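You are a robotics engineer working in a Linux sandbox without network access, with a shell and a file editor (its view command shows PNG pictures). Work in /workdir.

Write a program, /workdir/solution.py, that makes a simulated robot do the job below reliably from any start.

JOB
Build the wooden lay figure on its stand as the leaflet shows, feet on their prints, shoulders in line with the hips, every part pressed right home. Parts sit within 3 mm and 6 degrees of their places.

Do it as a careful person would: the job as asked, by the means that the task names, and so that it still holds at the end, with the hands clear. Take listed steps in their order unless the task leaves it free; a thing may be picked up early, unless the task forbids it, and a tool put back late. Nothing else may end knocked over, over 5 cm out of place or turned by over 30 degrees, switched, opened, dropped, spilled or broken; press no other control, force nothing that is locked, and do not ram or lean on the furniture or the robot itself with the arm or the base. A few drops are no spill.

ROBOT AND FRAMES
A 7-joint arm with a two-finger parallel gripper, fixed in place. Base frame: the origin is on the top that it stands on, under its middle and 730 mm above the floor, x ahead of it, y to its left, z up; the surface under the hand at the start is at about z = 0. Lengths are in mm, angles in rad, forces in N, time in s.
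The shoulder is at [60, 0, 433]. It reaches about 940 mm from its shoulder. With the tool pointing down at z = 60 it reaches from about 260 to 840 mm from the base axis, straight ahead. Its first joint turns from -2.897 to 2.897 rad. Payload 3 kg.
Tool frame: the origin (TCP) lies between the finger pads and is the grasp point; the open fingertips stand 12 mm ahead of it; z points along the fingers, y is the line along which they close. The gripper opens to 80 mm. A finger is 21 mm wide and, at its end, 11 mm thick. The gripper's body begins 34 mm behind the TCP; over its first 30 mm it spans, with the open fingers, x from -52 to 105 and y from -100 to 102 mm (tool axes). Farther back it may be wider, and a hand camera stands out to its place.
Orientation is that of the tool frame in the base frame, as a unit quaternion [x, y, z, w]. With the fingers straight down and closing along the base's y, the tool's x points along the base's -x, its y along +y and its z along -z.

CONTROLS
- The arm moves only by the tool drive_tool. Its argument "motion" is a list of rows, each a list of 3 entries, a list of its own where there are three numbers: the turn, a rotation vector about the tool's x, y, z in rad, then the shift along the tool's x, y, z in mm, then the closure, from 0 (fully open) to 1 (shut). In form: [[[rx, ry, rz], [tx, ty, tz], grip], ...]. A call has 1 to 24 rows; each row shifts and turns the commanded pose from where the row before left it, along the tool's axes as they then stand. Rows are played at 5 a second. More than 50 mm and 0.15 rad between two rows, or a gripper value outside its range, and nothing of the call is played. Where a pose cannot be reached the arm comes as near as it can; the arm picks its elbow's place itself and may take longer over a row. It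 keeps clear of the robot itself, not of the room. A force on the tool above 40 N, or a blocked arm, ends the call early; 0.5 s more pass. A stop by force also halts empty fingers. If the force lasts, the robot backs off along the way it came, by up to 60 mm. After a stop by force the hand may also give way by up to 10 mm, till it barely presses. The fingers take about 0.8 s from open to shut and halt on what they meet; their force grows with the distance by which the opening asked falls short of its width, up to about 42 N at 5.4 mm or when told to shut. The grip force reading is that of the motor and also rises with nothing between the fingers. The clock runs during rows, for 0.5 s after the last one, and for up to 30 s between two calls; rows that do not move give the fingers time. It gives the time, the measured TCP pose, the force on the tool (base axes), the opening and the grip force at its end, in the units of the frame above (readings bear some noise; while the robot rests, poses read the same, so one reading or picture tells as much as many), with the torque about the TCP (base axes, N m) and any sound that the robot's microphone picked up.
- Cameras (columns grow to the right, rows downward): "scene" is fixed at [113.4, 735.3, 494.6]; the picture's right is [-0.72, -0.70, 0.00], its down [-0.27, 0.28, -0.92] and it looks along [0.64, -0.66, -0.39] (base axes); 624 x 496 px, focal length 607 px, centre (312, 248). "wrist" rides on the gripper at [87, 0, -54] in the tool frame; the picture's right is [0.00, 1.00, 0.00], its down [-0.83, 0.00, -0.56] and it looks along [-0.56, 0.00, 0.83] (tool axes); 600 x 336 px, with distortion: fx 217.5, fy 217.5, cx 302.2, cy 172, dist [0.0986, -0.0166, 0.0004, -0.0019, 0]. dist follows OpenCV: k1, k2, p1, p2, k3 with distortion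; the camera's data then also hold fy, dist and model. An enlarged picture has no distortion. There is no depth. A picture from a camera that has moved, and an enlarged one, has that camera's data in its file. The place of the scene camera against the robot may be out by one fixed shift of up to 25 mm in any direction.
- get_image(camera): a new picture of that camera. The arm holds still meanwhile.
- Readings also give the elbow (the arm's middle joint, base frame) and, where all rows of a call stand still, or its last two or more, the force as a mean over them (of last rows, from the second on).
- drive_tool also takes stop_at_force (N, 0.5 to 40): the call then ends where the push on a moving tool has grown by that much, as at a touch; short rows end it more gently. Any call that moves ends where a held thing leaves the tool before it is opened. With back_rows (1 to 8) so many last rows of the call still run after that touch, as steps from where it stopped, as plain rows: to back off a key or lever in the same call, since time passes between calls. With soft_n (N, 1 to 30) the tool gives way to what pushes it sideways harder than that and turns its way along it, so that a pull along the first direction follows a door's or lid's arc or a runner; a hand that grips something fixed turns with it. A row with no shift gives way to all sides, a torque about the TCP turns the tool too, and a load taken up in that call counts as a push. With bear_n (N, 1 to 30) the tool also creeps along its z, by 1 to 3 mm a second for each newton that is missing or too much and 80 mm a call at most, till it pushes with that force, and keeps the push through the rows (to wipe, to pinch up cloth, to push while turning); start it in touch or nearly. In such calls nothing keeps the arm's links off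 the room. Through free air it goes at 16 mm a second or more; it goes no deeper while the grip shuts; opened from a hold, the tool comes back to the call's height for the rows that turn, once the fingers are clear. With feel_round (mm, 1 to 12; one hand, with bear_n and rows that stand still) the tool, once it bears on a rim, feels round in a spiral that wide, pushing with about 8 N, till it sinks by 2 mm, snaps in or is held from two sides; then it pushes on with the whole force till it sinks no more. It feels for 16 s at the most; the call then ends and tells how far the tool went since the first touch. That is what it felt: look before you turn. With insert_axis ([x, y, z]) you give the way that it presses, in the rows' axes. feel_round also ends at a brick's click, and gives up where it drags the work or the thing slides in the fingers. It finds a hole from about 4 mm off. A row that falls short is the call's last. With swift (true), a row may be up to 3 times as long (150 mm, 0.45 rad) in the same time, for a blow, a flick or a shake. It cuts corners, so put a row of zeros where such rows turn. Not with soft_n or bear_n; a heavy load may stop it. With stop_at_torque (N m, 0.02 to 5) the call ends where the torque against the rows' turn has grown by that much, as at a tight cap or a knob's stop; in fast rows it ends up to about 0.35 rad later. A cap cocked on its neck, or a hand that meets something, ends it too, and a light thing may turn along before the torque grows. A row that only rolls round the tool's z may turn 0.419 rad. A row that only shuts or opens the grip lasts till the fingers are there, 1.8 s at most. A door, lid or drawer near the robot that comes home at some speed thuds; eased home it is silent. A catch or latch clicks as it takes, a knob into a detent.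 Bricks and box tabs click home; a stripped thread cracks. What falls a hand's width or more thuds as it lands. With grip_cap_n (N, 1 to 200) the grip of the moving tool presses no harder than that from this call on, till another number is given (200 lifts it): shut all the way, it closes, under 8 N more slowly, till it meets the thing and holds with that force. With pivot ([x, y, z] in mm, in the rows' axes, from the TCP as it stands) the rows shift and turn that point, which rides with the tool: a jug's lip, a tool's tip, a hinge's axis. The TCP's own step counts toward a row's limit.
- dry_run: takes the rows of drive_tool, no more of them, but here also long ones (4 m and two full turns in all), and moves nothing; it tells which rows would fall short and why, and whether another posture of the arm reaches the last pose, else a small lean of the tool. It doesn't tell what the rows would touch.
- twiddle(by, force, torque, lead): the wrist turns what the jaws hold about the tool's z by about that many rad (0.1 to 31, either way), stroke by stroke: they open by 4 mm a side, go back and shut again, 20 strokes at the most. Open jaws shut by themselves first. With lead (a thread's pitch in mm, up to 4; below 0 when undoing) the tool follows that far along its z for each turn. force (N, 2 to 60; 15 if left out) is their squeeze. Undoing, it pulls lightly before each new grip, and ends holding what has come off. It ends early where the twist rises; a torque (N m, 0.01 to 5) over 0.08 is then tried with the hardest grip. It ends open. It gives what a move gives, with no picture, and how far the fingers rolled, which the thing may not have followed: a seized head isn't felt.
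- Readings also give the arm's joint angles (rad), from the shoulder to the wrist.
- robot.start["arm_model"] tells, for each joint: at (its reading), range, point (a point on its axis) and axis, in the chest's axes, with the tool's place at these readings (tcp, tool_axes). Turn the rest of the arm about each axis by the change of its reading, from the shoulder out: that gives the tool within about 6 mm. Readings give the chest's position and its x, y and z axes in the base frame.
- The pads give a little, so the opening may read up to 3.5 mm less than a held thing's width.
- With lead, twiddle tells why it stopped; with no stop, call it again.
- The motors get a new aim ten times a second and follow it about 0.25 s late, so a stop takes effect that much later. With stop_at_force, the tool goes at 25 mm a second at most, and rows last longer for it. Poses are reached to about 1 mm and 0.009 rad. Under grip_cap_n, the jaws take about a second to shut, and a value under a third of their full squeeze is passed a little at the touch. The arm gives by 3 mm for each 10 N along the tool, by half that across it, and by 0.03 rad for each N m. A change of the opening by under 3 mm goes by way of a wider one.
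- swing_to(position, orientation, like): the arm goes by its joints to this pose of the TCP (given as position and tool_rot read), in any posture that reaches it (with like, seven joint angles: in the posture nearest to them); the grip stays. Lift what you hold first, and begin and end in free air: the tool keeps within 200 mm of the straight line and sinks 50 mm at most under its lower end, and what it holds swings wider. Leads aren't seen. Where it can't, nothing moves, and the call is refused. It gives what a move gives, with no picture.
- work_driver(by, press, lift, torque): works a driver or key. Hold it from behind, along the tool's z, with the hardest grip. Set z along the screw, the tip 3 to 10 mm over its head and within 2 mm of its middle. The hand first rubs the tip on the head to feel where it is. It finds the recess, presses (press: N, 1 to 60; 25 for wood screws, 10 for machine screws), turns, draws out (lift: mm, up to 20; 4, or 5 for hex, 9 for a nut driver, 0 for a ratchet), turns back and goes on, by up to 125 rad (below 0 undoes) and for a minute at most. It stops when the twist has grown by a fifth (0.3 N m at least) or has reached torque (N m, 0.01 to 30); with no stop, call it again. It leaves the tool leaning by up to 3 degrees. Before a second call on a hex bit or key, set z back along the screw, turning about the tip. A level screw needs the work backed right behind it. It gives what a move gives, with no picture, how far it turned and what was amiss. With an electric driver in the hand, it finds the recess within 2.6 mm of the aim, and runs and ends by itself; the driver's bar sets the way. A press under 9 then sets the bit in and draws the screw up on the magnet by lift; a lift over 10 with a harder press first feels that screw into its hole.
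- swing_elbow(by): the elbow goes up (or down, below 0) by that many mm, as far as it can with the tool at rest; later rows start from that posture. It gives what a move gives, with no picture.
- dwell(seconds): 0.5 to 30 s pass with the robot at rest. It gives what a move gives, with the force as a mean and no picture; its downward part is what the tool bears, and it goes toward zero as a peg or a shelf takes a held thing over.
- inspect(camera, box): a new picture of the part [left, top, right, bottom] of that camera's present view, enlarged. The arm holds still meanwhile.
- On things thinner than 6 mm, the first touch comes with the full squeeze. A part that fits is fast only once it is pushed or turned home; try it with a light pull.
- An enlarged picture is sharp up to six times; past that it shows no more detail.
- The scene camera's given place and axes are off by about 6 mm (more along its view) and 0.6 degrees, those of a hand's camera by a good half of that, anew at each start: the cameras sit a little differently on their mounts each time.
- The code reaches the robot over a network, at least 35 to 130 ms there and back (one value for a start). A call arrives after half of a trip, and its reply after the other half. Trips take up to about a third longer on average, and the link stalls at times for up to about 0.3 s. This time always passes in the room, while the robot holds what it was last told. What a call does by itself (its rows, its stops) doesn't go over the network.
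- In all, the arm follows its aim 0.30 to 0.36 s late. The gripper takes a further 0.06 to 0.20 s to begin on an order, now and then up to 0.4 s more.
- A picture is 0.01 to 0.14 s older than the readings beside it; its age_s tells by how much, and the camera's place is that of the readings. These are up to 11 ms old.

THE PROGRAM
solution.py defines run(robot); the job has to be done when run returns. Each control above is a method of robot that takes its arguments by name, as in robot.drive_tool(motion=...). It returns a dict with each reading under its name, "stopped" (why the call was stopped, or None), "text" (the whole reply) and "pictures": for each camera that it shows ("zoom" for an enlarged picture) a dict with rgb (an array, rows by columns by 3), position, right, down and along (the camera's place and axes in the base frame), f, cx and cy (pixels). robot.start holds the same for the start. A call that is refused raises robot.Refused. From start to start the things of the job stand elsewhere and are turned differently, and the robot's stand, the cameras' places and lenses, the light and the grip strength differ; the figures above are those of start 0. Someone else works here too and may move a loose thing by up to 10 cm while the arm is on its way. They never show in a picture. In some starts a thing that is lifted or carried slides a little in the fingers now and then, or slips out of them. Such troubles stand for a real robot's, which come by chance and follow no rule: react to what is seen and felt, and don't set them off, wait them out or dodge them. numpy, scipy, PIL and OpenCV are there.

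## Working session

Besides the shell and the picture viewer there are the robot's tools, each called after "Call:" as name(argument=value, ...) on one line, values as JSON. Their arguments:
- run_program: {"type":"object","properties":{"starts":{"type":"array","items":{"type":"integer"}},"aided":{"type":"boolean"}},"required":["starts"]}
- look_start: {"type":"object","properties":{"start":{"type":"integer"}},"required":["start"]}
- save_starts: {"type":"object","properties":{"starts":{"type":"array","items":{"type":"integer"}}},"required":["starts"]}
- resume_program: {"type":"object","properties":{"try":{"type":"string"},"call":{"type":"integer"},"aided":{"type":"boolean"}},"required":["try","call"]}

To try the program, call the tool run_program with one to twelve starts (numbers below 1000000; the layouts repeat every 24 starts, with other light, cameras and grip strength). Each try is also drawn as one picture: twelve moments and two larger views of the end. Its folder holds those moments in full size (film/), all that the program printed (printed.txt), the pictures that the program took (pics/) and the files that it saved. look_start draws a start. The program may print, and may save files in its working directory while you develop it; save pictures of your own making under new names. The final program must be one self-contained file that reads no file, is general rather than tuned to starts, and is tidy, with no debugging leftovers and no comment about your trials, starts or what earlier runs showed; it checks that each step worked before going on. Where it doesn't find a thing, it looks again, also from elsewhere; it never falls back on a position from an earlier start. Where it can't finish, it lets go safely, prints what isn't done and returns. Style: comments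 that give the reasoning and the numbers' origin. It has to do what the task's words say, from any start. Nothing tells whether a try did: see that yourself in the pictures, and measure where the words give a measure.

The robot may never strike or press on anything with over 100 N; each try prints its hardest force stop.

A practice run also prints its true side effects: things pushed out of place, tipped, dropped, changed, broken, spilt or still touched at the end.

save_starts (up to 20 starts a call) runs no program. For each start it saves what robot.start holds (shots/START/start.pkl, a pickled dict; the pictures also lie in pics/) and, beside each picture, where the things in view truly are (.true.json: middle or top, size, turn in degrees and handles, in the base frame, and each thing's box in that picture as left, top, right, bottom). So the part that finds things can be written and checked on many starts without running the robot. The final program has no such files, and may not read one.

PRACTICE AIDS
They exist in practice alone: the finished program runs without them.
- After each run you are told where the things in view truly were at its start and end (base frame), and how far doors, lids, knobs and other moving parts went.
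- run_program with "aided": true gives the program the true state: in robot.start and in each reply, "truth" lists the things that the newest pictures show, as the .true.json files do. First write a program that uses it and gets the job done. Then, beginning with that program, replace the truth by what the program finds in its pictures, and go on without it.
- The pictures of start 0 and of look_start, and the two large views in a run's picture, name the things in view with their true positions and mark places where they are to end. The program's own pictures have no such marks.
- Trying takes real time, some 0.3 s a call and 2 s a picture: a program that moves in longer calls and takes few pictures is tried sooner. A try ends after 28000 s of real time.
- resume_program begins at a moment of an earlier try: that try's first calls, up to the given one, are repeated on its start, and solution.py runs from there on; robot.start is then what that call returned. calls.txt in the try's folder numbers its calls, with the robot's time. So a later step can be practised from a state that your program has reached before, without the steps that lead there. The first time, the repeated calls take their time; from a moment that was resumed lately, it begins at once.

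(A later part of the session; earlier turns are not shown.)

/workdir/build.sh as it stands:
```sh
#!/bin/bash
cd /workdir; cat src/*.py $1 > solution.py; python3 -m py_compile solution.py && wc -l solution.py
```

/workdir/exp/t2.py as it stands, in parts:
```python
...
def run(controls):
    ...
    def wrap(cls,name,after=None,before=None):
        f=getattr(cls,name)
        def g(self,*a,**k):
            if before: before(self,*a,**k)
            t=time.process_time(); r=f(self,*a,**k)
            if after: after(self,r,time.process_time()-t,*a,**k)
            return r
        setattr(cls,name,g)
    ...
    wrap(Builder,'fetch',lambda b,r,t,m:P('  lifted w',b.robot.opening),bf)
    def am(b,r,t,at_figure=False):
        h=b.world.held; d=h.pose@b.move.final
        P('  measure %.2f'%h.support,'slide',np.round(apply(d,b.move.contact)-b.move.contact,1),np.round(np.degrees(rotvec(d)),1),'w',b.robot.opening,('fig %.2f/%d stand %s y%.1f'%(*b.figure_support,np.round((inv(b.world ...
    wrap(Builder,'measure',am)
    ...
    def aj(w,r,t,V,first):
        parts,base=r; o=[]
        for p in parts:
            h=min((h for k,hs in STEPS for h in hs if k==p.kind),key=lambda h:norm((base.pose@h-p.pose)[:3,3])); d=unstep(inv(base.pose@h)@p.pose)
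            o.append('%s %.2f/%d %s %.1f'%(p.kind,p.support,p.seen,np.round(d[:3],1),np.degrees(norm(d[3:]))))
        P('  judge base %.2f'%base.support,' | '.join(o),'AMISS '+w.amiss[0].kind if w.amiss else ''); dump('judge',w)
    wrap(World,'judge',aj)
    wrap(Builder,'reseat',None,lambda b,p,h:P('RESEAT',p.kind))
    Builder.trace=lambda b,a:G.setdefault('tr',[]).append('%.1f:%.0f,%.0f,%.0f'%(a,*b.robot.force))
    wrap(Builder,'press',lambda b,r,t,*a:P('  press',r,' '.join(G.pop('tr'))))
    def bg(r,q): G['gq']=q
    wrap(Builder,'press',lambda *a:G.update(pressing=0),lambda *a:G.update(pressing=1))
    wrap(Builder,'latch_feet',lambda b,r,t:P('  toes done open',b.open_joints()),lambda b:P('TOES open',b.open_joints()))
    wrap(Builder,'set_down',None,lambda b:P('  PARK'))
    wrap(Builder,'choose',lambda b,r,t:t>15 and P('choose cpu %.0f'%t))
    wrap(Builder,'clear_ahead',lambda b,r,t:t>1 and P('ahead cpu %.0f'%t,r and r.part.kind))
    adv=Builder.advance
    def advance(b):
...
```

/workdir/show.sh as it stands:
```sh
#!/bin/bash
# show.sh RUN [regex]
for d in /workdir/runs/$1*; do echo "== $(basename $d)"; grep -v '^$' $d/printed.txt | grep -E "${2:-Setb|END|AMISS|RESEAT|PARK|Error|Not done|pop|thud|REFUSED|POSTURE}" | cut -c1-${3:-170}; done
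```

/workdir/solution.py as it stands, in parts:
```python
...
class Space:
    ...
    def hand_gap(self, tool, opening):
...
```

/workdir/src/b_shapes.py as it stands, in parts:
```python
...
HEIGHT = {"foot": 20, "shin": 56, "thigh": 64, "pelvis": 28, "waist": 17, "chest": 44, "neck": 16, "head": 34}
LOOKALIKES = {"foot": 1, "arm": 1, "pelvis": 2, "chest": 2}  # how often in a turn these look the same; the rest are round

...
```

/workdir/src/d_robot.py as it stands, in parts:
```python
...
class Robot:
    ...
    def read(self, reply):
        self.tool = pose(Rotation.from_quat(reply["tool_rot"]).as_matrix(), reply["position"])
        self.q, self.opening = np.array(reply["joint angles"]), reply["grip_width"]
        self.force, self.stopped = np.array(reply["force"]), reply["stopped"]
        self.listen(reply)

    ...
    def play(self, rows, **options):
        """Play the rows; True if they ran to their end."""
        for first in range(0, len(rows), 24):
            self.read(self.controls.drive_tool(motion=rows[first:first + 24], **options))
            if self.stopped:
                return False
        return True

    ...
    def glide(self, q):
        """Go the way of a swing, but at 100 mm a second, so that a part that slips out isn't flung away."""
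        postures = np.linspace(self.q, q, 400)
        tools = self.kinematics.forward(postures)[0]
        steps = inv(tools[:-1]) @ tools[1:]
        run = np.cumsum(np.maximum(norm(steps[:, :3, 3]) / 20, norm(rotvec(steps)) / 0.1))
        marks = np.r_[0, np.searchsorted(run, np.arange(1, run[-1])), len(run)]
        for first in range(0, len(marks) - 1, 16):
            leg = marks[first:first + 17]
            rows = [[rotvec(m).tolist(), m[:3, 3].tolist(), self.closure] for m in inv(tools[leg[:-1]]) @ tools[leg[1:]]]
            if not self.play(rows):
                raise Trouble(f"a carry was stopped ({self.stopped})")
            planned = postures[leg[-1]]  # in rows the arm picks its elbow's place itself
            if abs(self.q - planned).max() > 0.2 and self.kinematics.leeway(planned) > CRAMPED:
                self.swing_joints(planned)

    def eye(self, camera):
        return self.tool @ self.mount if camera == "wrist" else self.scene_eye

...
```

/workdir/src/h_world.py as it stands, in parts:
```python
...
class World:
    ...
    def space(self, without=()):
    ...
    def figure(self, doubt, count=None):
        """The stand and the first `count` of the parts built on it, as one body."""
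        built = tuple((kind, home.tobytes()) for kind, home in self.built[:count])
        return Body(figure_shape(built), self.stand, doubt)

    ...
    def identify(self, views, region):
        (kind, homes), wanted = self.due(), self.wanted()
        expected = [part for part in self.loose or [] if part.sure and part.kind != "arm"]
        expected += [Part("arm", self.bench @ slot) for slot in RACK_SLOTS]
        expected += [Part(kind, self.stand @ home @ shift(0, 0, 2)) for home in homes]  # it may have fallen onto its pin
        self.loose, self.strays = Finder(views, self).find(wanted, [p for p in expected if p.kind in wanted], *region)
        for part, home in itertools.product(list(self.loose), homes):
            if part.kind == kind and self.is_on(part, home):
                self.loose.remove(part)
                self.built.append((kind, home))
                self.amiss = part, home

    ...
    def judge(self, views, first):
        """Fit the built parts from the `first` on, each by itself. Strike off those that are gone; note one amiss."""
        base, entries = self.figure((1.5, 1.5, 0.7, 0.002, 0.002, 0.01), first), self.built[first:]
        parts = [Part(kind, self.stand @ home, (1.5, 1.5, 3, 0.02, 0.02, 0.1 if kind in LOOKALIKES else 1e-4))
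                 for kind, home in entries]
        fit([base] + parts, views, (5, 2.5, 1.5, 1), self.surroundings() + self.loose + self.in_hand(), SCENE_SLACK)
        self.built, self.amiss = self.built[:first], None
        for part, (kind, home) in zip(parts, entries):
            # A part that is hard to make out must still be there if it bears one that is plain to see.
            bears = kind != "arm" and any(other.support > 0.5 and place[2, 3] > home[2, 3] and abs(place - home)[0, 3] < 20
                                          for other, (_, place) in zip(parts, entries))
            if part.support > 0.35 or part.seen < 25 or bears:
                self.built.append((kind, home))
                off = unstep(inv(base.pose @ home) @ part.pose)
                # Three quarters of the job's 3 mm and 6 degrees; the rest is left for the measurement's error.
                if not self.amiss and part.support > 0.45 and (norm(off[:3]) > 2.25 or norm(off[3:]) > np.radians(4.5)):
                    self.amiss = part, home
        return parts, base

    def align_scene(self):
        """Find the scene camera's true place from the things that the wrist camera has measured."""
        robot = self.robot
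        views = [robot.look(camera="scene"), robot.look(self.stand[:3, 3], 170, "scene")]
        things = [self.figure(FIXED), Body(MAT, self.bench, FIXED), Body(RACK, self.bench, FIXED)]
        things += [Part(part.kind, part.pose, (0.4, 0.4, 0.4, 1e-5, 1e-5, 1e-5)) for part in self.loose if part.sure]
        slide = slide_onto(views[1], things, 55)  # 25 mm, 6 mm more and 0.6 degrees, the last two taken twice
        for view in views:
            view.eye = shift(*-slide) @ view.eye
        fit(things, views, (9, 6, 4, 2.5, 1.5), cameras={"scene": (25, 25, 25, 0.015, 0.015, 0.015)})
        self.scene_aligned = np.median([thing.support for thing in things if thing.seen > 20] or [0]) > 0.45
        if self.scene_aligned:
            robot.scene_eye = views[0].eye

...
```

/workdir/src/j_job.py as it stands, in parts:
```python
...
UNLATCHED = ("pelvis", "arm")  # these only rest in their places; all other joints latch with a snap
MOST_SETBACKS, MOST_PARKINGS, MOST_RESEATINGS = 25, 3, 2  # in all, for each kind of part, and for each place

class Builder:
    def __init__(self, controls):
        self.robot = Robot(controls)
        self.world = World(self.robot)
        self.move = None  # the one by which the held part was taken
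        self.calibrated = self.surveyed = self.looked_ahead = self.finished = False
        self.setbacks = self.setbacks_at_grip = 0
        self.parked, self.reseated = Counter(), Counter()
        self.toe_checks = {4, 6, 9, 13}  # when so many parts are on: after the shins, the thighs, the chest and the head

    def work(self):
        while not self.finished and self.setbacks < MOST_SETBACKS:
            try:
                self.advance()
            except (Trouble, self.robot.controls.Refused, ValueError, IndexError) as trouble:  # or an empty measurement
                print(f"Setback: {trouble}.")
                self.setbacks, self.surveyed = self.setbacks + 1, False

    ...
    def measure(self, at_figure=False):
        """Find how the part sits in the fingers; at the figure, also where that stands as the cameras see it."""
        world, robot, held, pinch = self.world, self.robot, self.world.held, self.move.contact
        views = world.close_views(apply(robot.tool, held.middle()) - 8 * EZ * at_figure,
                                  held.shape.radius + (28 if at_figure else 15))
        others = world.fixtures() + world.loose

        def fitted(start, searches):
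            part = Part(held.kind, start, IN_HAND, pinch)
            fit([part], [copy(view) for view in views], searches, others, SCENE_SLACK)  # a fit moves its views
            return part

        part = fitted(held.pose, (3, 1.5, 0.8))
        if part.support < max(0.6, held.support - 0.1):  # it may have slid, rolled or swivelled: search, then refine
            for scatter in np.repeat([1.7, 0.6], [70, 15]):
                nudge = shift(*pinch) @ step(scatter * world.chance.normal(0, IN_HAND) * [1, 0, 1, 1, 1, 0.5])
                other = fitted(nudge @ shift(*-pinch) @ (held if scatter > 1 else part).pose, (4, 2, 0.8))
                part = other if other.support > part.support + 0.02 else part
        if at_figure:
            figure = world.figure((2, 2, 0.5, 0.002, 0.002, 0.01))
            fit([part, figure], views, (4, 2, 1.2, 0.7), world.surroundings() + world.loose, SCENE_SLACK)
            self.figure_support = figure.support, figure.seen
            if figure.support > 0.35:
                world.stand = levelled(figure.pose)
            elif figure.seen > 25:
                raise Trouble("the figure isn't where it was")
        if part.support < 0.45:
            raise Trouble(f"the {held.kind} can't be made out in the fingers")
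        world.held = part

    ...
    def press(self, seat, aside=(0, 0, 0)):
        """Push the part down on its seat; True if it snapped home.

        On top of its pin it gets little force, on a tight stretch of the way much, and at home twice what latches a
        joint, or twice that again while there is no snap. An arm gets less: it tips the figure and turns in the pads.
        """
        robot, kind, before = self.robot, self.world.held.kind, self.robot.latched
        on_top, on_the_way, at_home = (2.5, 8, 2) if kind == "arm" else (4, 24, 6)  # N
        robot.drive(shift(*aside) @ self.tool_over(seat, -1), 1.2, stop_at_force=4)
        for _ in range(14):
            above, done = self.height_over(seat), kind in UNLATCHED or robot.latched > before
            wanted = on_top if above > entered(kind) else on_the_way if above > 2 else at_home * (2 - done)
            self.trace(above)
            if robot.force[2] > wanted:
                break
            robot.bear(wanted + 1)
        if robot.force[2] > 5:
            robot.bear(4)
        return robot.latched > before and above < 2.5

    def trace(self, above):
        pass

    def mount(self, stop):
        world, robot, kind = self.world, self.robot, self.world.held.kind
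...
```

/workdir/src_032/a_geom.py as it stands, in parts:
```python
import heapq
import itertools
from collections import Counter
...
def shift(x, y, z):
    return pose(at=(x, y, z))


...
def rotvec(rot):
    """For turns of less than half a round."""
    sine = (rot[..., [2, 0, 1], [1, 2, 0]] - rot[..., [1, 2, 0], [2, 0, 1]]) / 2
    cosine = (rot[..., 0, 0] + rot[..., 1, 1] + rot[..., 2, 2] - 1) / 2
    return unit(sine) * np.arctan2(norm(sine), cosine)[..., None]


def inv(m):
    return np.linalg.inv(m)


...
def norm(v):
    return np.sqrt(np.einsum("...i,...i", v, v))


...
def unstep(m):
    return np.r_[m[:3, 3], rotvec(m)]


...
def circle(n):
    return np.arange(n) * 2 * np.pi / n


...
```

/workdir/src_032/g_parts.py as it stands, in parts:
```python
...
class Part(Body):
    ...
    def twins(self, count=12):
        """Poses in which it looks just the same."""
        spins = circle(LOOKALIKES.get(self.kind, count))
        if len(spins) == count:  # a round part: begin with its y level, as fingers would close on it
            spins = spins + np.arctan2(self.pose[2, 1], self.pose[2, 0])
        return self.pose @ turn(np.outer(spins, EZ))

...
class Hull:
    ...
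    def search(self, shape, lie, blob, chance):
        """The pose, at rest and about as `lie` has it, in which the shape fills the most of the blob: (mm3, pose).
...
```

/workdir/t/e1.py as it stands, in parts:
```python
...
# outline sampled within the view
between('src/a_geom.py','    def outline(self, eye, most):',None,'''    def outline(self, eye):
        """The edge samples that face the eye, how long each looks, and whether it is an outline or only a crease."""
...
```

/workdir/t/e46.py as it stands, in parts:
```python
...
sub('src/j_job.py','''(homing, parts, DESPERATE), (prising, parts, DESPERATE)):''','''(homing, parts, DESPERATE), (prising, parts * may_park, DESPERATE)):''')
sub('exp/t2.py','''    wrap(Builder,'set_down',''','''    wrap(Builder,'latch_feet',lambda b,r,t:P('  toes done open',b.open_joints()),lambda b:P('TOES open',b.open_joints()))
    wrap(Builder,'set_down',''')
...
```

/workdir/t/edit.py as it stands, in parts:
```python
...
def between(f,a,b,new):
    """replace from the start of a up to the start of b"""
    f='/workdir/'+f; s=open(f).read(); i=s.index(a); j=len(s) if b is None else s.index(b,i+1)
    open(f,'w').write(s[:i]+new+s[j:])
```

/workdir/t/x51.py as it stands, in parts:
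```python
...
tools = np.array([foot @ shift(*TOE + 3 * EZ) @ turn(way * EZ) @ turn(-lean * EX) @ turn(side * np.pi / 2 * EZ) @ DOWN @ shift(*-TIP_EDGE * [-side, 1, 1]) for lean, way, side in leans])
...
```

```bash
cd /workdir && cat src/g_parts.py src/i_plan.py | cut -c1-140
```

```text
# ---------------------------------------------------------------------------
# Finding the loose parts: which pixels show wood, what volume fits those
# pixels in all the views, and which part in which pose fits that volume.
# ---------------------------------------------------------------------------
class Part(Body):
    """A piece of the figure. `sure` says whether its kind and pose are beyond doubt."""

    def __init__(self, kind, where, doubt=FIXED, pinch=None):
        """The doubt is in the base's axes about its middle or, if it is held, in the tool's about the `pinch`."""
        pivot = apply(where, SHAPES[kind].centre) if pinch is None else pinch
        super().__init__(SHAPES[kind], where, doubt, pinch is not None, inv(where) @ shift(*pivot))
        self.kind, self.sure, self.likely, self.merit = kind, False, False, 0.0

    def middle(self):
        return apply(self.pose, self.shape.centre)

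    def twins(self, count=12):
        """Poses in which it looks just the same."""
        spins = circle(LOOKALIKES.get(self.kind, count))
        if len(spins) == count:  # a round part: begin with its y level, as fingers would close on it
            spins = spins + np.arctan2(self.pose[2, 1], self.pose[2, 0])
        return self.pose @ turn(np.outer(spins, EZ))

    def like(self, other, within):
        """Whether the other is of its kind and has no point more than `within` mm from its place on this one."""
        corners = np.c_[self.shape.corners, np.ones(len(self.shape.corners))].T
        return self.kind == other.kind and np.linalg.norm((self.twins(36) - other.pose) @ corners, axis=1).max(1).min() < within


def table_edges(views, bench):
    """The table's low and high corner in the bench's frame: beyond its edges the colour changes."""
    table, images = np.array([MAT_LOW - 400.0, MAT_HIGH + 400.0]), [warmth(view) for view in views]
    beyond = np.arange(14, 300, 3)
    for side, axis in ((1, 0), (1, 1), (0, 0)):  # the fourth edge is hidden by the leaflet
        edge = (MAT_LOW, MAT_HIGH)[side][axis] + (2 * side - 1) * beyond
        lines = grid(edge, np.linspace(MAT_LOW[1 - axis], MAT_HIGH[1 - axis], 40), [TABLE_LEVEL])
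        lines = apply(bench, lines[:, [axis, 1 - axis, 2]]).reshape(len(beyond), -1, 3)
        colours = np.concatenate([sample(view, image, lines) for view, image in zip(views, images)], 1)
        rise = colours - colours[0]
        changed = (rise > 0.12).sum(1) > 0.6 * np.isfinite(rise).sum(1) + 5
        if changed.any():
            table[side, axis] = edge[np.argmax(changed)]
    return table


def evidence(view, world):
    """For each pixel: up to 1 if it shows loose wood, down to -1 if it shows none, 0 if there is no telling."""
    pixels, bench, table = np.dstack(np.meshgrid(*map(np.arange, view.size))), world.bench, world.table
    high, low = (apply(inv(bench), view.on_level(pixels, bench[2, 3] + z)) for z in (MAT_LEVEL, TABLE_LEVEL))
    covered, misleading, disc = np.zeros((3, *pixels.shape[:2]), np.uint8)
    for shape, where in hand_blockers(view) + [(b.shape, b.place_in(view)) for b in world.fixtures() + world.in_hand()]:
        for mask in {DISC: [disc], LEAFLET: [misleading], RACK: [covered]}.get(shape, [covered, misleading]):
            view.draw(shape, where, mask=mask)
    covered, misleading, disc = (cv2.dilate(mask, np.ones((5, 5))) > 0 for mask in (covered, misleading, disc))
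    desk = ((low[..., :2] > table[0] + 5) & (low[..., :2] < table[1] - 5)).all(-1) & ~misleading
    image, (red, light, blue) = warmth(view), np.moveaxis(view.smooth, 2, 0)
    mat, bare = on_mat(high, -5) & ~covered & ~disc, desk & ~on_mat(high, 12) & ~covered & ~disc
    if (mat | bare).sum() < 3000:
        return np.zeros(image.shape, np.float32)
    plain = np.percentile(image[bare], 30) if bare.sum() > 1500 else np.percentile(image[mat], 30) + 0.38
    # Shade warms the table a little and glare cools it, so its warmth is taken at each brightness.
    levels = np.arange(0, 256, 10)
    curve = [image[bare & (abs(light - level) < 6)] for level in levels]
    curve = [min(np.percentile(c, 40), plain + 0.12 * (1 - level / 255)) if len(c) > 100 else plain
             for c, level in zip(curve, levels)]
    lead = np.interp(light, [110, 255], [0.38, 0.1])  # wood is that much warmer than an equally bright table
    wood = (image - np.interp(light, levels, curve) - 0.45 * lead) / (0.25 * lead)
    if mat.sum() > 1500:  # on the dark mat, brightness gives away even the wood that glare has bleached
        dark, cool = np.percentile(light[mat], 50), np.percentile(image[mat], 40)
        wood = np.where(mat, np.maximum((image - cool - 0.5) / 0.15, (light - 0.5 * dark - 115) / 25), wood)
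    wood[disc] = 0
    if (disc & ~covered).sum() > 500:  # the disc is as warm as the parts, but they are yellower, by about 0.1
        hue = np.percentile(((light - blue) / np.maximum(red - blue, 1))[disc & ~covered], 40)
        wood[disc] = (((light - blue - hue * (red - blue)) / (light + 20) - 0.05) / 0.035)[disc]
    wood = cv2.morphologyEx(np.clip(wood, -1, 1).astype(np.float32), cv2.MORPH_CLOSE, np.ones((5, 5)))  # pins, slots
    return np.where(wood > 0, wood * desk, wood * ~covered * np.where(light > 240, 0.4, 1)).astype(np.float32)


class Hull:
    """A grid in the bench's frame: near 1 where all the views see wood, near -1 where some see none."""

    CELL = 2.5

    def __init__(self, views, maps, world, low, high):
        self.origin, self.floor = np.array(low, float), world.floor
        count = ((np.array(high) - low) / self.CELL).astype(int) + 1
        sums = np.zeros((*count[::-1], 2), np.float32)
        for view, wood in zip(views, maps):
            both = np.dstack([np.maximum(wood, 0), np.maximum(-wood, 0)])
            lens = np.array([[view.f, 0, view.middle[0]], [0, view.f, view.middle[1]], [0, 0, 1]])
            for k in range(count[2]):
                level = inv(view.eye) @ world.bench @ shift(*self.origin + k * self.CELL * EZ)
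                sums[k] += cv2.warpPerspective(both, lens @ (level[:3, [0, 1, 3]] * [self.CELL, self.CELL, 1]),
                                               count[:2].tolist(), flags=cv2.INTER_LINEAR | cv2.WARP_INVERSE_MAP)
        yes, no = sums.T
        # Two views must agree on wood, and one clear sight through a cell outweighs two of wood.
        self.values = np.full(count, -1, np.float32)
        self.values[1:-1, 1:-1, 1:-1] = ((yes - 2.5 * no - 1.2) / (yes + 2.5 * no + 1.2))[1:-1, 1:-1, 1:-1]

    def at(self, points):
        cells = np.moveaxis(np.round((points - self.origin) / self.CELL).astype(int), -1, 0)
        return self.values.ravel()[np.ravel_multi_index(cells, self.values.shape, mode="clip")]

    def matters(self, blob):
        """A lump of over 0.8 cm3 (the neck has 2.3) that doesn't float."""
        return len(blob) * self.CELL ** 3 > 800 and (blob[:, 2] - self.floor(blob)).min() < 22

    def blobs(self):
        """The points of each lump, the largest first."""
        labels = ndimage.label(self.values > 0.1)[0]
        points, mine = np.argwhere(labels) * self.CELL + self.origin, labels[labels > 0]
        return sorted(filter(self.matters, (points[mine == k] for k in np.unique(mine))), key=len, reverse=True)

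    def search(self, shape, lie, blob, chance):
        """The pose, at rest and about as `lie` has it, in which the shape fills the most of the blob: (mm3, pose).

        Each round keeps the best of a few hundred poses and scatters new ones round them.
        """
        core, middle, count = shape.core, shape.core.mean(0), 300
        spins = turn(np.outer(chance.uniform(0, 2 * np.pi, count), EZ))
        rots = (spins @ turn(chance.normal(0, 0.25, (count, 3)) * (chance.random((count, 1)) < 0.5)) @ lie)[:, :3, :3]
        places = blob[chance.integers(len(blob), size=count)]
        places[::2] = blob.mean(0) + chance.normal(0, 2, (count // 2, 3))
        for scatter in np.geomspace(1, 0.15, 9):
            low = (shape.corners - middle) @ rots.swapaxes(1, 2) + places[:, None]
            places[:, 2] += (self.floor(low) - low[..., 2]).max(1)
            filled = self.at((core - middle) @ rots.swapaxes(1, 2) + places[:, None]).mean(1)
            best = np.argsort(-filled)[:15]
            found = filled[best[0]] * shape.volume, pose(rots[best[0]], places[best[0]]) @ shift(*-middle)
            noise = scatter * chance.normal(size=(count, 6)) * (np.arange(count) >= len(best))[:, None]
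            parents = np.resize(best, count)
            rots, places = turn(0.25 * noise[:, 3:])[:, :3, :3] @ rots[parents], places[parents] + 4 * noise[:, :3]
        return found


def lies(kind):
    """The ways in which a part can come to rest."""
    on_back, on_side = turn(np.pi / 2 * EX), turn(np.pi / 2 * EY)
    if kind == "arm":
        return [on_back, inv(on_back), turn(2 * EY), turn(-2 * EY)]
    return [np.eye(4), on_back] + {"foot": [on_side, inv(on_side)], "pelvis": [on_side], "chest": [on_side]}.get(kind, [])


class Finder:
    """Explains the wood in a set of views, part by part."""

    def __init__(self, views, world):
        self.views, self.world, self.known = views, world, world.fixtures() + world.in_hand()
        self.maps = [evidence(view, world) for view in views]

    def explain(self, part):
        self.known.append(part)
        for view, wood in zip(self.views, self.maps):
            wood[(cv2.dilate(view.draw(part.shape, part.pose), np.ones((3, 3))) > 0) & (wood > 0)] = 0

    def rate(self, kind, where):
        """The part, fitted from a first guess. Its merit grows with the wooden pixels that it accounts for."""
        part = Part(kind, where, (3, 3, 3, 0.15, 0.15, 0.15))
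        fit([part], nearest_views(self.views, part.middle(), 6), (4, 2.5, 1.5), self.known)
        inside = np.concatenate([wood[view.draw(part.shape, part.pose, (LIGHT, DARK)) > 0] * view.grain(part.middle())
                                 for view, wood in zip(self.views, self.maps)])
        part.merit = inside.sum() * part.support
        part.likely = part.support > 0.42 and inside.sum() > 0.25 * abs(inside).sum() + 30
        return part

    def readings(self, hull, blob, kinds):
        """The parts and poses that the blob may be, the best first."""
        guesses = [(*hull.search(SHAPES[kind], lie, blob, self.world.chance), kind) for kind in kinds
                   for lie in lies(kind) if SHAPES[kind].volume < 3.5 * len(blob) * hull.CELL ** 3]
        guesses.sort(key=lambda guess: -guess[0])
        tried = []
        for _, where, kind in guesses[:6]:
            # A hull hardly tells a part's two ends apart, so it is also tried turned round.
            middle = shift(*apply(where, SHAPES[kind].core.mean(0)))
            flips = [HALF_TURN] if kind == "foot" or kind != "arm" and where[2, 2] < 0.7 else []
            for flip in [np.eye(4)] + flips:
                start = Part(kind, self.world.bench @ middle @ flip @ inv(middle) @ where)
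                if not any(start.like(other, 3) for other in tried):
                    tried.append(start)
        return sorted((self.rate(start.kind, start.pose) for start in tried), key=lambda part: -part.merit)

    def find(self, wanted, expected, low, high):
        """Parts for the list of kinds, as far as they are found, and the points of the lumps left over."""
        sites, strays = [], []
        for guess in expected:  # these need no search if they are still there
            part = self.rate(guess.kind, guess.pose)
            if part.likely and part.support > 0.5 and part.like(guess, 6):
                sites.append([part])
                self.explain(part)
        blobs = Hull(self.views, self.maps, self.world, low, high).blobs()
        while blobs:
            blob = blobs.pop(0)
            hull = Hull(self.views, self.maps, self.world, blob.min(0) - 25, blob.max(0) + 25)
            blob = blob[hull.at(blob) > 0.1]  # what the parts found so far leave of it
            if hull.matters(blob):
                site = [part for part in self.readings(hull, blob, sorted(set(wanted))) if part.likely]
                if site:
                    sites.append(site)
                    self.explain(site[0])
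                    blobs.append(blob)
                else:
                    strays.append(apply(self.world.bench, blob))
        # The kit is known, so each site gets the kind that suits the whole best.
        choices = [[next((part for part in site if part.kind == kind), None) for kind in wanted] for site in sites]
        worth = np.reshape([[part.merit if part else 0 for part in row] for row in choices], (len(sites), len(wanted)))
        chosen = {i: choices[i][j] for i, j in zip(*linear_sum_assignment(-worth)) if choices[i][j]}
        for i, part in chosen.items():
            rival = max((other.merit for other in sites[i] if not other.like(part, 5)), default=0)
            part.sure = part.support > 0.6 and rival < 0.8 * part.merit
        strays += [apply(site[0].pose, site[0].shape.skin) for i, site in enumerate(sites) if i not in chosen]
        return list(chosen.values()), strays


# ---------------------------------------------------------------------------
# Choosing a grip with which a part can be both taken and put in its place.
# ---------------------------------------------------------------------------
def holds(part):
    """Where a part has two opposite faces for the pads: (pose with y along the closing line, width, cost)."""
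    kind = part.kind
    if kind == "arm":
        found = [(shift(*SHOULDER) @ turn(a * EZ) @ DOWN, 17.6, 0) for a in circle(2)]
        cocking = 1.5 * (part.pose[2, 2] > 0.9)  # pulled by its limb, an upright arm may jam its peg in the slot
        # Farther from the peg, a slight turn in the fingers moves it more.
        for a, b, share, width, cost in ((SHOULDER, ELBOW, 0.4, 15.2, 0.4), (SHOULDER, ELBOW, 0.6, 14.2, 0.6),
                                         (ELBOW, WRIST, 0.38, 12.9, 1.5)):
            along = shift(*a + share * (b - a)) @ swing(EZ, b - a)
            found += [(along @ turn(c * EZ), width, cost + cocking) for c in circle(12)]
        return found
    # The widest ring near the top (height, width, spin, cost), so that the squeeze has no slope to act on.
    rings = {"foot": [(16.4, 15.1, a, 0) for a in circle(12)], "shin": [(40, 18, 0, 0)], "thigh": [(50, 22.8, 0, 0)],
             "pelvis": [(10, 32.8, 0, 0), (8, 52.2, np.pi / 2, 1)], "waist": [(8.5, 25.8, 0, 0)],
             "chest": [(27, 33.8, 0, 0), (39, 54.5, np.pi / 2, 1)], "neck": [(11, 13.4, 0, 0)],
             "head": [(20, 25.3, 0, 0)]}[kind]
    if kind != "head":  # the pin is a last resort: a short slide and the part is gone
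        rings += [(HEIGHT[kind] + 5, 5, a, 1.5) for a in circle(12)[:{"foot": 12, "pelvis": 6, "chest": 6}.get(kind, 1)]]
    return [(shift(0, 0, z) @ turn(a * EZ) @ DOWN, width, cost) for z, width, a, cost in rings]


# Where on the pad the part is touched (x, z, cost): the nearer to its border, the sooner it is lost.
CONTACTS = sorted(((x, z, (x / 7) ** 2 + ((z - GROOVE) / 7) ** 2) for x in (0, -3, 3, -6, 6)
                   for z in (GROOVE, 5, 7, 8.5, 10, 11)), key=lambda contact: contact[2])


def outward(kind, pose_):
    """The way to leave by: an upright arm moves aside as it rises, so that its hand stays clear."""
    return EZ + pose_[:3, 0] if kind == "arm" and pose_[2, 2] > 0.9 else EZ


class Stop:
    """Where the hand holds a part at rest, with its ways in and out when empty and when laden."""

    def __init__(self, place, tool, lift, opening, empty, laden, cost):
        self.place, self.tool, self.lift, self.opening = place, tool, lift, opening
        self.empty, self.laden, self.cost = empty, laden, cost


class Site:
    """The poses that a part has, or may be given, at one end of a move; each with a cost."""

    def __init__(self, world, part, places, costs=0.0, lift=5.0):
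        self.kind, self.shape, self.places, self.lift = part.kind, part.shape, np.array(places), lift
        self.costs, self.shunned = np.broadcast_to(costs, len(places)), np.reshape(world.shunned, (-1, 4, 4))
        self.space, self.kinematics = world.space(without=[part]), world.robot.kinematics

    def leaning(self, grip):
        """The cost of each place with that grip, from the tool's attitude alone: best upright, with level pads."""
        tools = self.places @ grip
        down, askew = -tools[:, 2, 2], abs(tools[:, 2, 1])
        sane = (down > -0.2) & (askew < 0.55) & (self.space.height(tools[:, :3, 3] - 180 * tools[:, :3, 2]) > 60)
        return np.where(sane, self.costs + 1.2 * (1 - down) + 2 * askew, np.inf)

    def reach(self, grip, width):
        """Postures and costs for each place; inf where the arm can't get or the hand plainly has no room."""
        tools, costs = self.places @ grip, self.leaning(grip)
        for k in np.flatnonzero(costs < np.inf):
            tried = (norm((self.shunned - tools[k])[:, :3, 3]) < 25) & (norm(rotvec(inv(self.shunned) @ tools[k])) < 0.3)
            costs[k] += 2.5 * tried.sum() if self.space.hand_gap(tools[k] @ shift(0, 0, -16), width + 8) > 0 else np.inf
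        postures, strains = np.zeros((len(tools), 7)), np.full(len(tools), np.inf)
        far = norm(tools[:, :3, 3] - self.kinematics.points[0]) > 900
        tools[far] = tools[far] @ shift(0, 0, -10)  # at the end of the arm's reach, the fingertips may just do
        near_base = norm((tools[:, :3, 3] - 200 * tools[:, :3, 2] - self.kinematics.points[0])[:, :2]) < 270
        # Close to the base, a rolled forearm puts the wrist beside the tool instead of between it and the column.
        for twists, allowed in (([0], True), ([-2.4, -1.2, 1.2, 2.4], near_base)):
            left = np.repeat(np.flatnonzero((costs < np.inf) & (strains == np.inf) & allowed), len(twists))
            if len(left):
                q, strain = self.kinematics.solve(tools[left], twist=np.resize(twists, len(left)))
                room = self.space.link_gaps(q)
                strain += np.where(room > 2, 0.5 * (len(twists) > 1) + np.maximum(1 - room / 20, 0), np.inf)
                order = np.argsort(-strain)  # the best is written last
                postures[left[order]], strains[left[order]] = q[order], strain[order]
        return postures, costs + strains

    def stop(self, grip, width, reach=None, limit=np.inf):
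        """The cheapest clear way to hold the part here with that grip, if there is one that costs under `limit`."""
        best, load, (postures, costs) = None, apply(inv(grip), self.shape.sparse_skin), reach or self.reach(grip, width)
        for k in np.argsort(costs):
            tool, lifted = self.places[k] @ grip, shift(0, 0, self.lift) @ self.places[k] @ grip
            if costs[k] >= limit:
                break
            for opening, price in ((min(width + 16, FULLY_OPEN), 0), (width + 8, 0.4)):
                gap = min(self.space.hand_gap(tool, opening), self.space.hand_gap(tool, width))
                cost = costs[k] + price + 1.5 * max(0, 1 - gap / 8) ** 2
                if gap < TIGHT or cost >= limit:
                    continue
                (q,), (strain,) = self.kinematics.solve(tool, postures[k])
                if strain == np.inf or self.space.hand_gap(lifted, width) < TIGHT:
                    break
                laden = self.space.way_out(lifted, q, width, load, outward(self.kind, self.places[k]))
                empty = laden and self.space.plus(apply(self.places[k], self.shape.skin)).way_out(tool, q, opening)
                if empty:
                    best, limit = Stop(self.places[k], tool, self.lift, opening, empty, laden, cost), cost - 0.1
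                    break
        return best


class Move:
    """The cheapest grip for taking a part from one site to another; `cost` is inf if none is under `limit`."""

    def __init__(self, part, source, target, limit, tilts=(12, 24, 35, 45, 57, 70, 90, 105, 120), skews=(14, 28, 42)):
        """The hand is tried at these tilts about the closing line, in degrees either way. In a corner the fingers may
        also have to come askew; closing, they turn the light part to suit them."""
        self.part, self.cost, self.limit = part, np.inf, limit
        axes = (EX, -EX, EZ, -EZ) if part.kind in LOOKALIKES else (EX, -EX)
        skews = [(np.eye(4), 0.0)] + [(turn(np.radians(a) * axis), 1.5 + a / 15) for a in skews for axis in axes]
        queue, ticket = [], itertools.count()
        for (hold, width, cost), tilt in itertools.product(holds(part), np.radians([0, *np.kron(tilts, [1, -1])])):
            final = hold @ turn(tilt * EY)
            leaving = target.leaning(final).min()
            for skew, price in skews if leaving < np.inf else []:
                first = hold @ skew @ turn(tilt * EY)
                # Askew, the part spans more of a pad's 20 mm.
                wide = (width + 20 * np.sqrt(1 - min(skew[1, 1], 1) ** 2)) / skew[1, 1]
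                queue.append((cost + price + source.leaning(first).min() + leaving, next(ticket),
                              (first, final, wide, width, cost + price), None))
        # Best first: a grip is looked at more closely only while it may still beat the best one so far.
        heapq.heapify(queue)
        reaches = {}
        while queue and queue[0][0] < self.limit:
            _, _, option, detail = heapq.heappop(queue)
            first, final, wide, width, cost = option
            if detail:
                self.consider(source, target, *option, *detail)
            elif wide < FULLY_OPEN - 8 and (taking := source.reach(first, wide))[1].min() < np.inf:
                if final.tobytes() not in reaches:
                    reaches[final.tobytes()] = target.reach(final, width)
                leaving = reaches[final.tobytes()]
                for x, z, price in CONTACTS:
                    heapq.heappush(queue, (cost + price + taking[1].min() + leaving[1].min(), next(ticket), option,
                                           (np.array([x, 0, z]), price, taking, leaving)))

    def consider(self, source, target, first, final, wide, width, cost, contact, price, taking, leaving):
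        first, final, cost = first @ shift(*-contact), final @ shift(*-contact), cost + price
        # The rest of the part has to stay 0.8 mm clear of the fingers, but for a bulge of 0.5 mm beside the touch.
        if gaps_to_hand(*apply(inv(final), self.part.shape.skin).T, width + 2.6).min() < 0.8:
            return
        take = source.stop(first, wide, taking, self.limit - cost - leaving[1].min())
        leave = take and target.stop(final, width, leaving, self.limit - cost - take.cost)
        if leave:
            self.first, self.final, self.width, self.contact, self.take, self.leave = first, final, width, contact, take, leave
            self.cost = cost + take.cost + leave.cost
            self.limit = self.cost - 0.25  # a slightly better one isn't worth the search


def source_of(world, part, headings=24):
    racked = part.kind == "arm" and apply(inv(world.bench), part.pose[:3, 3])[2] > RACK_TOP[2, 3] - 10
    return Site(world, part, part.twins(headings), lift=PEG_LENGTH + 5 if racked else 5)


def homes_of(world, part):
    places = np.concatenate([Part(part.kind, world.stand @ home).twins(24) for home in world.due()[1]])
    return Site(world, part, places, lift=entered(part.kind) + 7)  # with its bore or peg 4 mm clear of the figure


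def restings(kind):
    """How a part may be left on the mat: (attitude, height above the mat, cost)."""
    if kind == "arm":
        # One that lies on its edge can't be turned to suit the figure. Let go of at a slant, it topples onto its back.
        return [(lie, 0, 0) for lie in lies(kind)[:2]] + [
            (turn(slant * EX) @ lie, 8, 0.5) for lie in lies(kind)[2:] for slant in (-0.4, 0.4)]
    # So low down the hand has no room to turn a foot by a full quarter, but from 25 degrees it topples onto its sole.
    slants = [(turn(0.44 * axis), 0, 0.5) for axis in (EY, -EY, -EX) if kind == "foot"]
    return [(np.eye(4), 0, 0)] + slants + [(twin, 0, 2) for lie in lies(kind)[1:] for twin in Part(kind, lie).twins(2)]


def parking_for(world, part):
    """Free spots on the mat within easy reach: upright if that can be done, else lying."""
    spots = apply(world.bench, grid(*map(np.arange, MAT_LOW + 45, MAT_HIGH - 40, (15, 15)), [MAT_LEVEL]))
    space = world.space(without=[part])
    tall = cKDTree(space.columns.T[space.columns[2] > spots[0, 2] + 5, :2])
    room = np.minimum(tall.query(spots[:, :2])[0], 110)
    # The arm is nimblest about 500 mm out, and the hand needs 150 mm from the figure to lean any way.
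    worth = room - 0.3 * abs(norm(spots[:, :2]) - 500) - np.maximum(170 - norm(spots - world.stand[:3, 3]), 0)
    worth[norm(spots - part.middle()) < 40] -= 100  # its present place has been found wanting
    worth[room < part.shape.radius + 8] = -np.inf
    places, costs = [], []
    for rank in range(2):
        spot = spots[np.argmax(worth)]
        worth[norm(spots - spot) < 70] -= 100
        for attitude, height, cost in restings(part.kind):
            lowest = apply(attitude, part.shape.corners)[:, 2].min()
            resting = shift(*-apply(attitude, part.shape.centre)[:2], height - lowest) @ attitude
            places += [shift(*spot) @ turn(a * EZ) @ resting for a in circle(8)]
            costs += [0.4 * rank + cost] * 8
    return Site(world, part, places, costs)


def homing(world, part, limit):
    return Move(part, source_of(world, part), homes_of(world, part), limit)


def parking(world, part, limit):
    return Move(part, source_of(world, part), parking_for(world, part), limit)


def prising(world, part, limit):
    """Parking out of a tight corner: the search takes finer steps, and the light leaflet may nearly be brushed."""
    bold = copy(world)
    bold.margins = {**world.margins, LEAFLET: 1.5}
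    return Move(part, source_of(bold, part, 72), parking_for(world, part), limit, range(4, 100, 4), range(5, 45, 5))


def toe_touch(space, foot):
    """How to set the shut fingertips 3 mm over a foot's toe: (tool pose, way out), or None."""
    # The hand leans toward the figure's front, or at most a quarter turn from it, so that one edge of the tips touches.
    leans = grid(np.radians([25, 32, 40, 48, 56, 65]), np.radians(np.arange(-75, 76, 15)), [1, -1])
    tools = np.array([foot @ shift(*TOE + 3 * EZ) @ turn(way * EZ) @ turn(-lean * EX) @ turn(side * np.pi / 2 * EZ)
                      @ DOWN @ shift(*-TIP_EDGE * [-side, 1, 1]) for lean, way, side in leans])
    postures, strains = space.kinematics.solve(tools)
    costs = np.where(space.link_gaps(postures) > 5, strains + abs(leans[:, :2]).sum(1), np.inf)
    for k in np.argsort(costs)[:np.isfinite(costs).sum()]:
        if space.hand_gap(tools[k], 0) > 2 and (out := space.way_out(tools[k], postures[k], 0)):
            return tools[k], out
    return None


def after(world, move):
    """The world as it will be once the part is parked, and that part."""
    later, parked = copy(world), Part(move.part.kind, move.leave.place)
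    later.loose = [parked if part is move.part else part for part in world.loose]
    return later, parked
```

```bash
cd /workdir && ls runs | tail -30 | tr '\n' ' '; echo; python3 - <<'E'
import re,glob,collections,numpy as np
D=collections.defaultdict(list)
for f in sorted(glob.glob('runs/03[5-9]*/printed.txt')+glob.glob('runs/040*/printed.txt')):
    for l in open(f):
        if 'judge base' in l and '|' not in l:
            m=re.search(r'judge base \S+ (\w+) (\S+)/(\d+) \[(.*?)\] (\S+)',l)
            if m: D[m[1]].append((float(m[2]),np.linalg.norm([float(x) for x in m[4].split()]),float(m[5])))
for k,v in D.items():
    v=np.array(v); print(k,len(v),'support min/med',v[:,0].min(),np.median(v[:,0]),'off',np.round(np.sort(v[:,1])[-6:],1),'ang',np.sort(v[:,2])[-8:], 'med',np.median(v[:,2]))
E
./show.sh 040 "foot|press" 200 | sed -n '/s23\|_23\|start23/,+16p' | head -30
```

```text
030_start8 030_start9 031_start4 031_start6 031_start7 032_start1 032_start10 032_start11 032_start12 032_start13 032_start14 032_start15 032_start16 032_start17 032_start6 033_start13 034_start11 035_start11 036_start13 037_start13 038_start6 039_start13 040_start10 040_start13 040_start18 040_start20 040_start21 040_start22 040_start23 040_start6 
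foot 21 support min/med 0.64 0.69 off [0.5 0.5 0.5 0.5 0.6 0.7] ang [0.7 0.7 0.8 0.8 0.9 1.  1.1 3.7] med 0.6
shin 16 support min/med 0.73 0.78 off [0.4 0.5 0.5 0.5 0.6 0.9] ang [0.3 0.3 0.3 0.3 0.4 0.4 0.5 0.5] med 0.3
thigh 16 support min/med 0.6 0.685 off [0.7 0.8 0.8 0.9 1.1 1.2] ang [0.4 0.5 0.5 0.5 0.5 0.6 0.8 1. ] med 0.4
pelvis 8 support min/med 0.64 0.715 off [0.4 0.4 0.5 0.6 0.7 1.1] ang [0.4 0.5 0.5 0.6 0.6 0.8 0.9 0.9] med 0.6
waist 8 support min/med 0.74 0.785 off [0.2 0.3 0.3 0.4 0.4 0.5] ang [0.1 0.2 0.2 0.3 0.4 0.4 0.6 0.7] med 0.35
chest 8 support min/med 0.72 0.755 off [0.3 0.4 0.4 0.5 0.6 0.7] ang [0.2 0.3 0.4 0.4 0.6 0.6 0.7 2.3] med 0.5
arm 17 support min/med 0.53 0.62 off [0.8 0.8 0.9 1.  1.  1.1] ang [1.7 1.7 1.7 2.  2.  2.2 2.2 2.4] med 1.6
neck 8 support min/med 0.67 0.725 off [0.4 0.4 0.4 0.5 0.5 1.6] ang [0.2 0.3 0.4 0.4 0.4 0.5 0.6 0.8] med 0.4
head 8 support min/med 0.58 0.73 off [0.3 0.5 0.5 0.5 0.8 0.8] ang [0.2 0.2 0.4 0.5 0.6 0.6 0.9 1.1] med 0.55
== 040_start23
#49 t88 survey 32s 13 of 13 strays 0 chest[172 103] pelvis[696 146] thigh[423 107] thigh[747  -9] head[638 183] shin[653 223] shin[423 249] foot[811 181] foot[761 272] neck[402 301] arm[379  15] arm[3
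#51 t88 FETCH foot [811. 181.  23.] cost 0.8 w15 c-3,5 t12>11 skew 0 to [544. 100.  28.]
#82 t161   press True 1.2:-0,-0,0 0.1:-1,-1,3 0.0:-1,-2,5 0.0:-3,-1,7
#86 t167   judge base 0.60 foot 0.70/165 [0.  0.1 0.3] 3.7 
#86 t167   HOME foot 1 open 0
#86 t167   TRUE foot[14.   9.6 15.2] y3.8 t0.0
#86 t167 FETCH foot [761. 272.  23.] cost 0.7 w15 c0,7 t13>11 skew 0 to [516. 100.  28.]
#126 t223   press True 7.9:-0,-1,0 7.4:-2,-3,0 4.7:0,-0,0 2.5:-0,-1,0 1.4:0,0,0 0.0:0,0,3 0.0:-2,-0,5 0.0:-4,2,8
#130 t229   judge base 0.59 foot 0.73/155 [-0.4  0.1  0. ] 1.0 
#130 t229   HOME foot 2 open 0
#130 t229   TRUE foot[-14.9   9.4  15. ] y0.9 t0.0 | foot[14.1  9.4 15. ] y3.9 t0.0
#160 t272   press True 0.3:2,-0,-3 0.3:-0,0,2 0.3:-2,1,8
#194 t319   press True 0.5:0,-0,1 0.5:-1,-1,3 0.4:-2,-1,8
#229 t382   press True 0.4:-0,1,0 0.4:-2,0,6 0.3:-0,-1,7
#270 t438   press False 10.1:1,-1,1 10.1:-0,-0,2 10.1:0,0,6
#277 t448   press True -0.2:-0,-0,2 -0.0:-1,-1,7
```

```bash
cd /workdir && awk 'length>120{print FILENAME":"FNR": "length}' src/*.py; cat t/edit.py; python3 -c "import pyflakes" 2>&1; python3 -c "import pylint" 2>&1; python3 --version
```

```text
src/b_shapes.py:79: 122
src/d_robot.py:194: 121
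src/g_parts.py:29: 128
src/g_parts.py:143: 122
src/h_world.py:232: 121
src/h_world.py:290: 123
src/i_plan.py:24: 121
src/i_plan.py:65: 121
src/i_plan.py:148: 127
src/j_job.py:20: 121
def sub(f,a,b,n=1):
    f='/workdir/'+f; s=open(f).read(); assert s.count(a)>=1,(f,a)
    assert n!=1 or s.count(a)==1,(f,a,s.count(a))
    open(f,'w').write(s.replace(a,b))
def between(f,a,b,new):
    """replace from the start of a up to the start of b"""
    f='/workdir/'+f; s=open(f).read(); i=s.index(a); j=len(s) if b is None else s.index(b,i+1)
    open(f,'w').write(s[:i]+new+s[j:])
Traceback (most recent call last):
  File "<string>", line 1, in <module>
    import pyflakes
ModuleNotFoundError: No module named 'pyflakes'
Traceback (most recent call last):
  File "<string>", line 1, in <module>
    import pylint
ModuleNotFoundError: No module named 'pylint'
Python 3.13.15
```

```bash
cd /workdir && rm -rf src_040 && cp -r src src_040 && cat > t/e41.py <<'E'
from t.edit import *
sub('src/a_geom.py','import heapq\n','''"""Builds the wooden lay figure on its stand, in the leaflet's order.

The wrist camera finds the stand, is calibrated on the stand's prints and surveys the loose parts from all round. Each
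part is taken with a grip that also suits its place, measured in the fingers, brought over its pin under the eye of both
cameras and pressed home by feel. Pictures and the joints' snaps tell whether a step has worked; after any setback the
whole table is surveyed anew.
"""
import heapq
''')
sub('src/b_shapes.py','''LOOKALIKES = {"foot": 1, "arm": 1, "pelvis": 2, "chest": 2}  # how often in a turn these look the same; the rest are round''',
'''LOOKALIKES = {"foot": 1, "arm": 1, "pelvis": 2, "chest": 2}  # how often in a turn each looks alike; the rest are round''')
sub('src/d_robot.py','''            rows = [[rotvec(m).tolist(), m[:3, 3].tolist(), self.closure] for m in inv(tools[leg[:-1]]) @ tools[leg[1:]]]
            if not self.play(rows):''','''            moves = inv(tools[leg[:-1]]) @ tools[leg[1:]]
            if not self.play([[rotvec(move).tolist(), move[:3, 3].tolist(), self.closure] for move in moves]):''')
sub('src/g_parts.py','''        return self.kind == other.kind and np.linalg.norm((self.twins(36) - other.pose) @ corners, axis=1).max(1).min() < within''',
'''        distances = np.linalg.norm((self.twins(36) - other.pose) @ corners, axis=1)
        return self.kind == other.kind and distances.max(1).min() < within''')
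sub('src/g_parts.py','''    return [np.eye(4), on_back] + {"foot": [on_side, inv(on_side)], "pelvis": [on_side], "chest": [on_side]}.get(kind, [])''',
'''    sideways = {"foot": [on_side, inv(on_side)], "pelvis": [on_side], "chest": [on_side]}
    return [np.eye(4), on_back] + sideways.get(kind, [])''')
sub('src/h_world.py','''  # it may have fallen onto its pin''','''  # one dropped onto its pin''')
sub('src/h_world.py','''        self.built, self.amiss = self.built[:first], None
''','''        # Three quarters of the job's 3 mm and 6 degrees; the rest is left for the measurement's error. Bare feet are
        # held to less, since each press on the legs may turn them farther.
        most_shift, most_turn = 2.25, np.radians(4.5 if len(self.built) > 2 else 2.5)
        self.built, self.amiss = self.built[:first], None
''')
between('src/h_world.py','''            bears = kind != "arm"''','''    def align_scene''','''            bears = kind != "arm" and any(other.support > 0.5 and up[2, 3] > home[2, 3] and abs(up - home)[0, 3] < 20
                                          for other, (_, up) in zip(parts, entries))
            if part.support > 0.35 or part.seen < 25 or bears:
                self.built.append((kind, home))
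                off = unstep(inv(base.pose @ home) @ part.pose)
                if not self.amiss and part.support > 0.45 and (norm(off[:3]) > most_shift or norm(off[3:]) > most_turn):
                    self.amiss = part, home

''')
sub('src/i_plan.py','''        rings += [(HEIGHT[kind] + 5, 5, a, 1.5) for a in circle(12)[:{"foot": 12, "pelvis": 6, "chest": 6}.get(kind, 1)]]''',
'''        spins = circle(12)[:12 // LOOKALIKES.get(kind, 12)]
        rings += [(HEIGHT[kind] + 5, 5, a, 1.5) for a in spins]''')
sub('src/i_plan.py','''            costs[k] += 2.5 * tried.sum() if self.space.hand_gap(tools[k] @ shift(0, 0, -16), width + 8) > 0 else np.inf''',
'''            room = self.space.hand_gap(tools[k] @ shift(0, 0, -16), width + 8)
            costs[k] += 2.5 * tried.sum() if room > 0 else np.inf''')
sub('src/i_plan.py','''            tried = (norm((self.shunned - tools[k])[:, :3, 3]) < 25) & (norm(rotvec(inv(self.shunned) @ tools[k])) < 0.3)''',
'''            apart = inv(self.shunned) @ tools[k]
            tried = (norm(apart[:, :3, 3]) < 25) & (norm(rotvec(apart)) < 0.3)''')
sub('src/i_plan.py','''            self.first, self.final, self.width, self.contact, self.take, self.leave = first, final, width, contact, take, leave
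''','''            self.first, self.final, self.width, self.contact = first, final, width, contact
            self.take, self.leave = take, leave
''')
sub('src/j_job.py','''  # when so many parts are on: after the shins, the thighs, the chest and the head''','''  # counts of parts: after the shins, the thighs, the chest and the head''')
sub('src/j_job.py','''            self.trace(above)
''','')
sub('src/j_job.py','''    def trace(self, above):
        pass

''','')
sub('src/j_job.py','''            self.figure_support = figure.support, figure.seen
''','')
sub('src/j_job.py','''= 25, 3, 2  #''','''= 25, 5, 2  #''')
sub('src/j_job.py','''            except (Trouble, self.robot.controls.Refused, ValueError, IndexError) as trouble:  # or an empty measurement
''','''            except (Trouble, self.robot.controls.Refused, *NOTHING_TO_MEASURE) as trouble:
''')
sub('src/j_job.py','''MOST_SETBACKS, MOST_PARKINGS''','''NOTHING_TO_MEASURE = ValueError, IndexError, cv2.error  # what comes of a picture that shows none of what it should
MOST_SETBACKS, MOST_PARKINGS''')
# dev tail
sub('exp/t2.py',"    def am(b,r,t,at_figure=False):","""    _fit=fit
    def spyfit(bodies,*a,**k): G['fit']=bodies; return _fit(bodies,*a,**k)
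    globals()['fit']=spyfit
    def am(b,r,t,at_figure=False):""")
sub('exp/t2.py',"(*b.figure_support,","(G['fit'][-1].support,G['fit'][-1].seen,")
sub('exp/t2.py',"parts,base=r; o=[]","base,*parts=G['fit']; o=[]")
sub('exp/t2.py',"""    Builder.trace=lambda b,a:G.setdefault('tr',[]).append('%.1f:%.0f,%.0f,%.0f'%(a,*b.robot.force))
""","""    wrap(Builder,'height_over',lambda b,a,t,s:G.get('pressing') and G.setdefault('tr',[]).append('%.1f:%.0f,%.0f,%.0f'%(a,*b.robot.force)))
""")
E
./py t/e41.py; awk 'length>120{print FILENAME":"FNR": "length}' src/*.py; ./build.sh
cat > t/lint.py <<'E'
import ast,re,collections
s=open('/workdir/solution.py').read(); t=ast.parse(s)
names=collections.Counter(); stores=set()
for n in ast.walk(t):
    if isinstance(n,ast.Name):
        if isinstance(n.ctx,ast.Load): names[n.id]+=1
    if isinstance(n,ast.Attribute):
        if isinstance(n.ctx,ast.Load): names[n.attr]+=1
        else: stores.add(n.attr)
    if isinstance(n,(ast.FunctionDef,ast.ClassDef)): stores.add(n.name)
    if isinstance(n,(ast.Import,ast.ImportFrom)): stores|={a.asname or a.name for a in n.names}
for n in t.body:
    if isinstance(n,ast.Assign): stores|={x.id for tg in n.targets for x in ast.walk(tg) if isinstance(x,ast.Name)}
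print('unused',[x for x in stores if not names[x] and not x.startswith('__')])
for f in ast.walk(t):
    if isinstance(f,ast.FunctionDef):
        st={x.id for x in ast.walk(f) if isinstance(x,ast.Name) and isinstance(x.ctx,ast.Store)}|{a.arg for a in f.args.args}
        ld={x.id for x in ast.walk(f) if isinstance(x,ast.Name) and isinstance(x.ctx,ast.Load)}
        u=st-ld-{'_','self'}
        if u: print(f.name,u)
for i,l in enumerate(s.splitlines()):
    if len(l)>120 or re.search(r'\b(trial|tries|runs?|start \d|debug|TODO|earlier)\b',l): print(i+1,l[:130])
E
python3 t/lint.py
```

```text
2195 solution.py
unused []
493     run = np.cumsum(lengths * view.shows(pixels, 3))
494     keep = np.unique(np.searchsorted(run, np.arange(0.5, most if run[-1] else 0) * run[-1] / most))  # evenly spread
761         run = np.cumsum(np.maximum(norm(steps[:, :3, 3]) / 20, norm(rotvec(steps)) / 0.1))
762         marks = np.r_[0, np.searchsorted(run, np.arange(1, run[-1])), len(run)]
2190 def run(robot):
```

```bash
cd /workdir && ./build.sh exp/t2.py
```

```text
2288 solution.py
```

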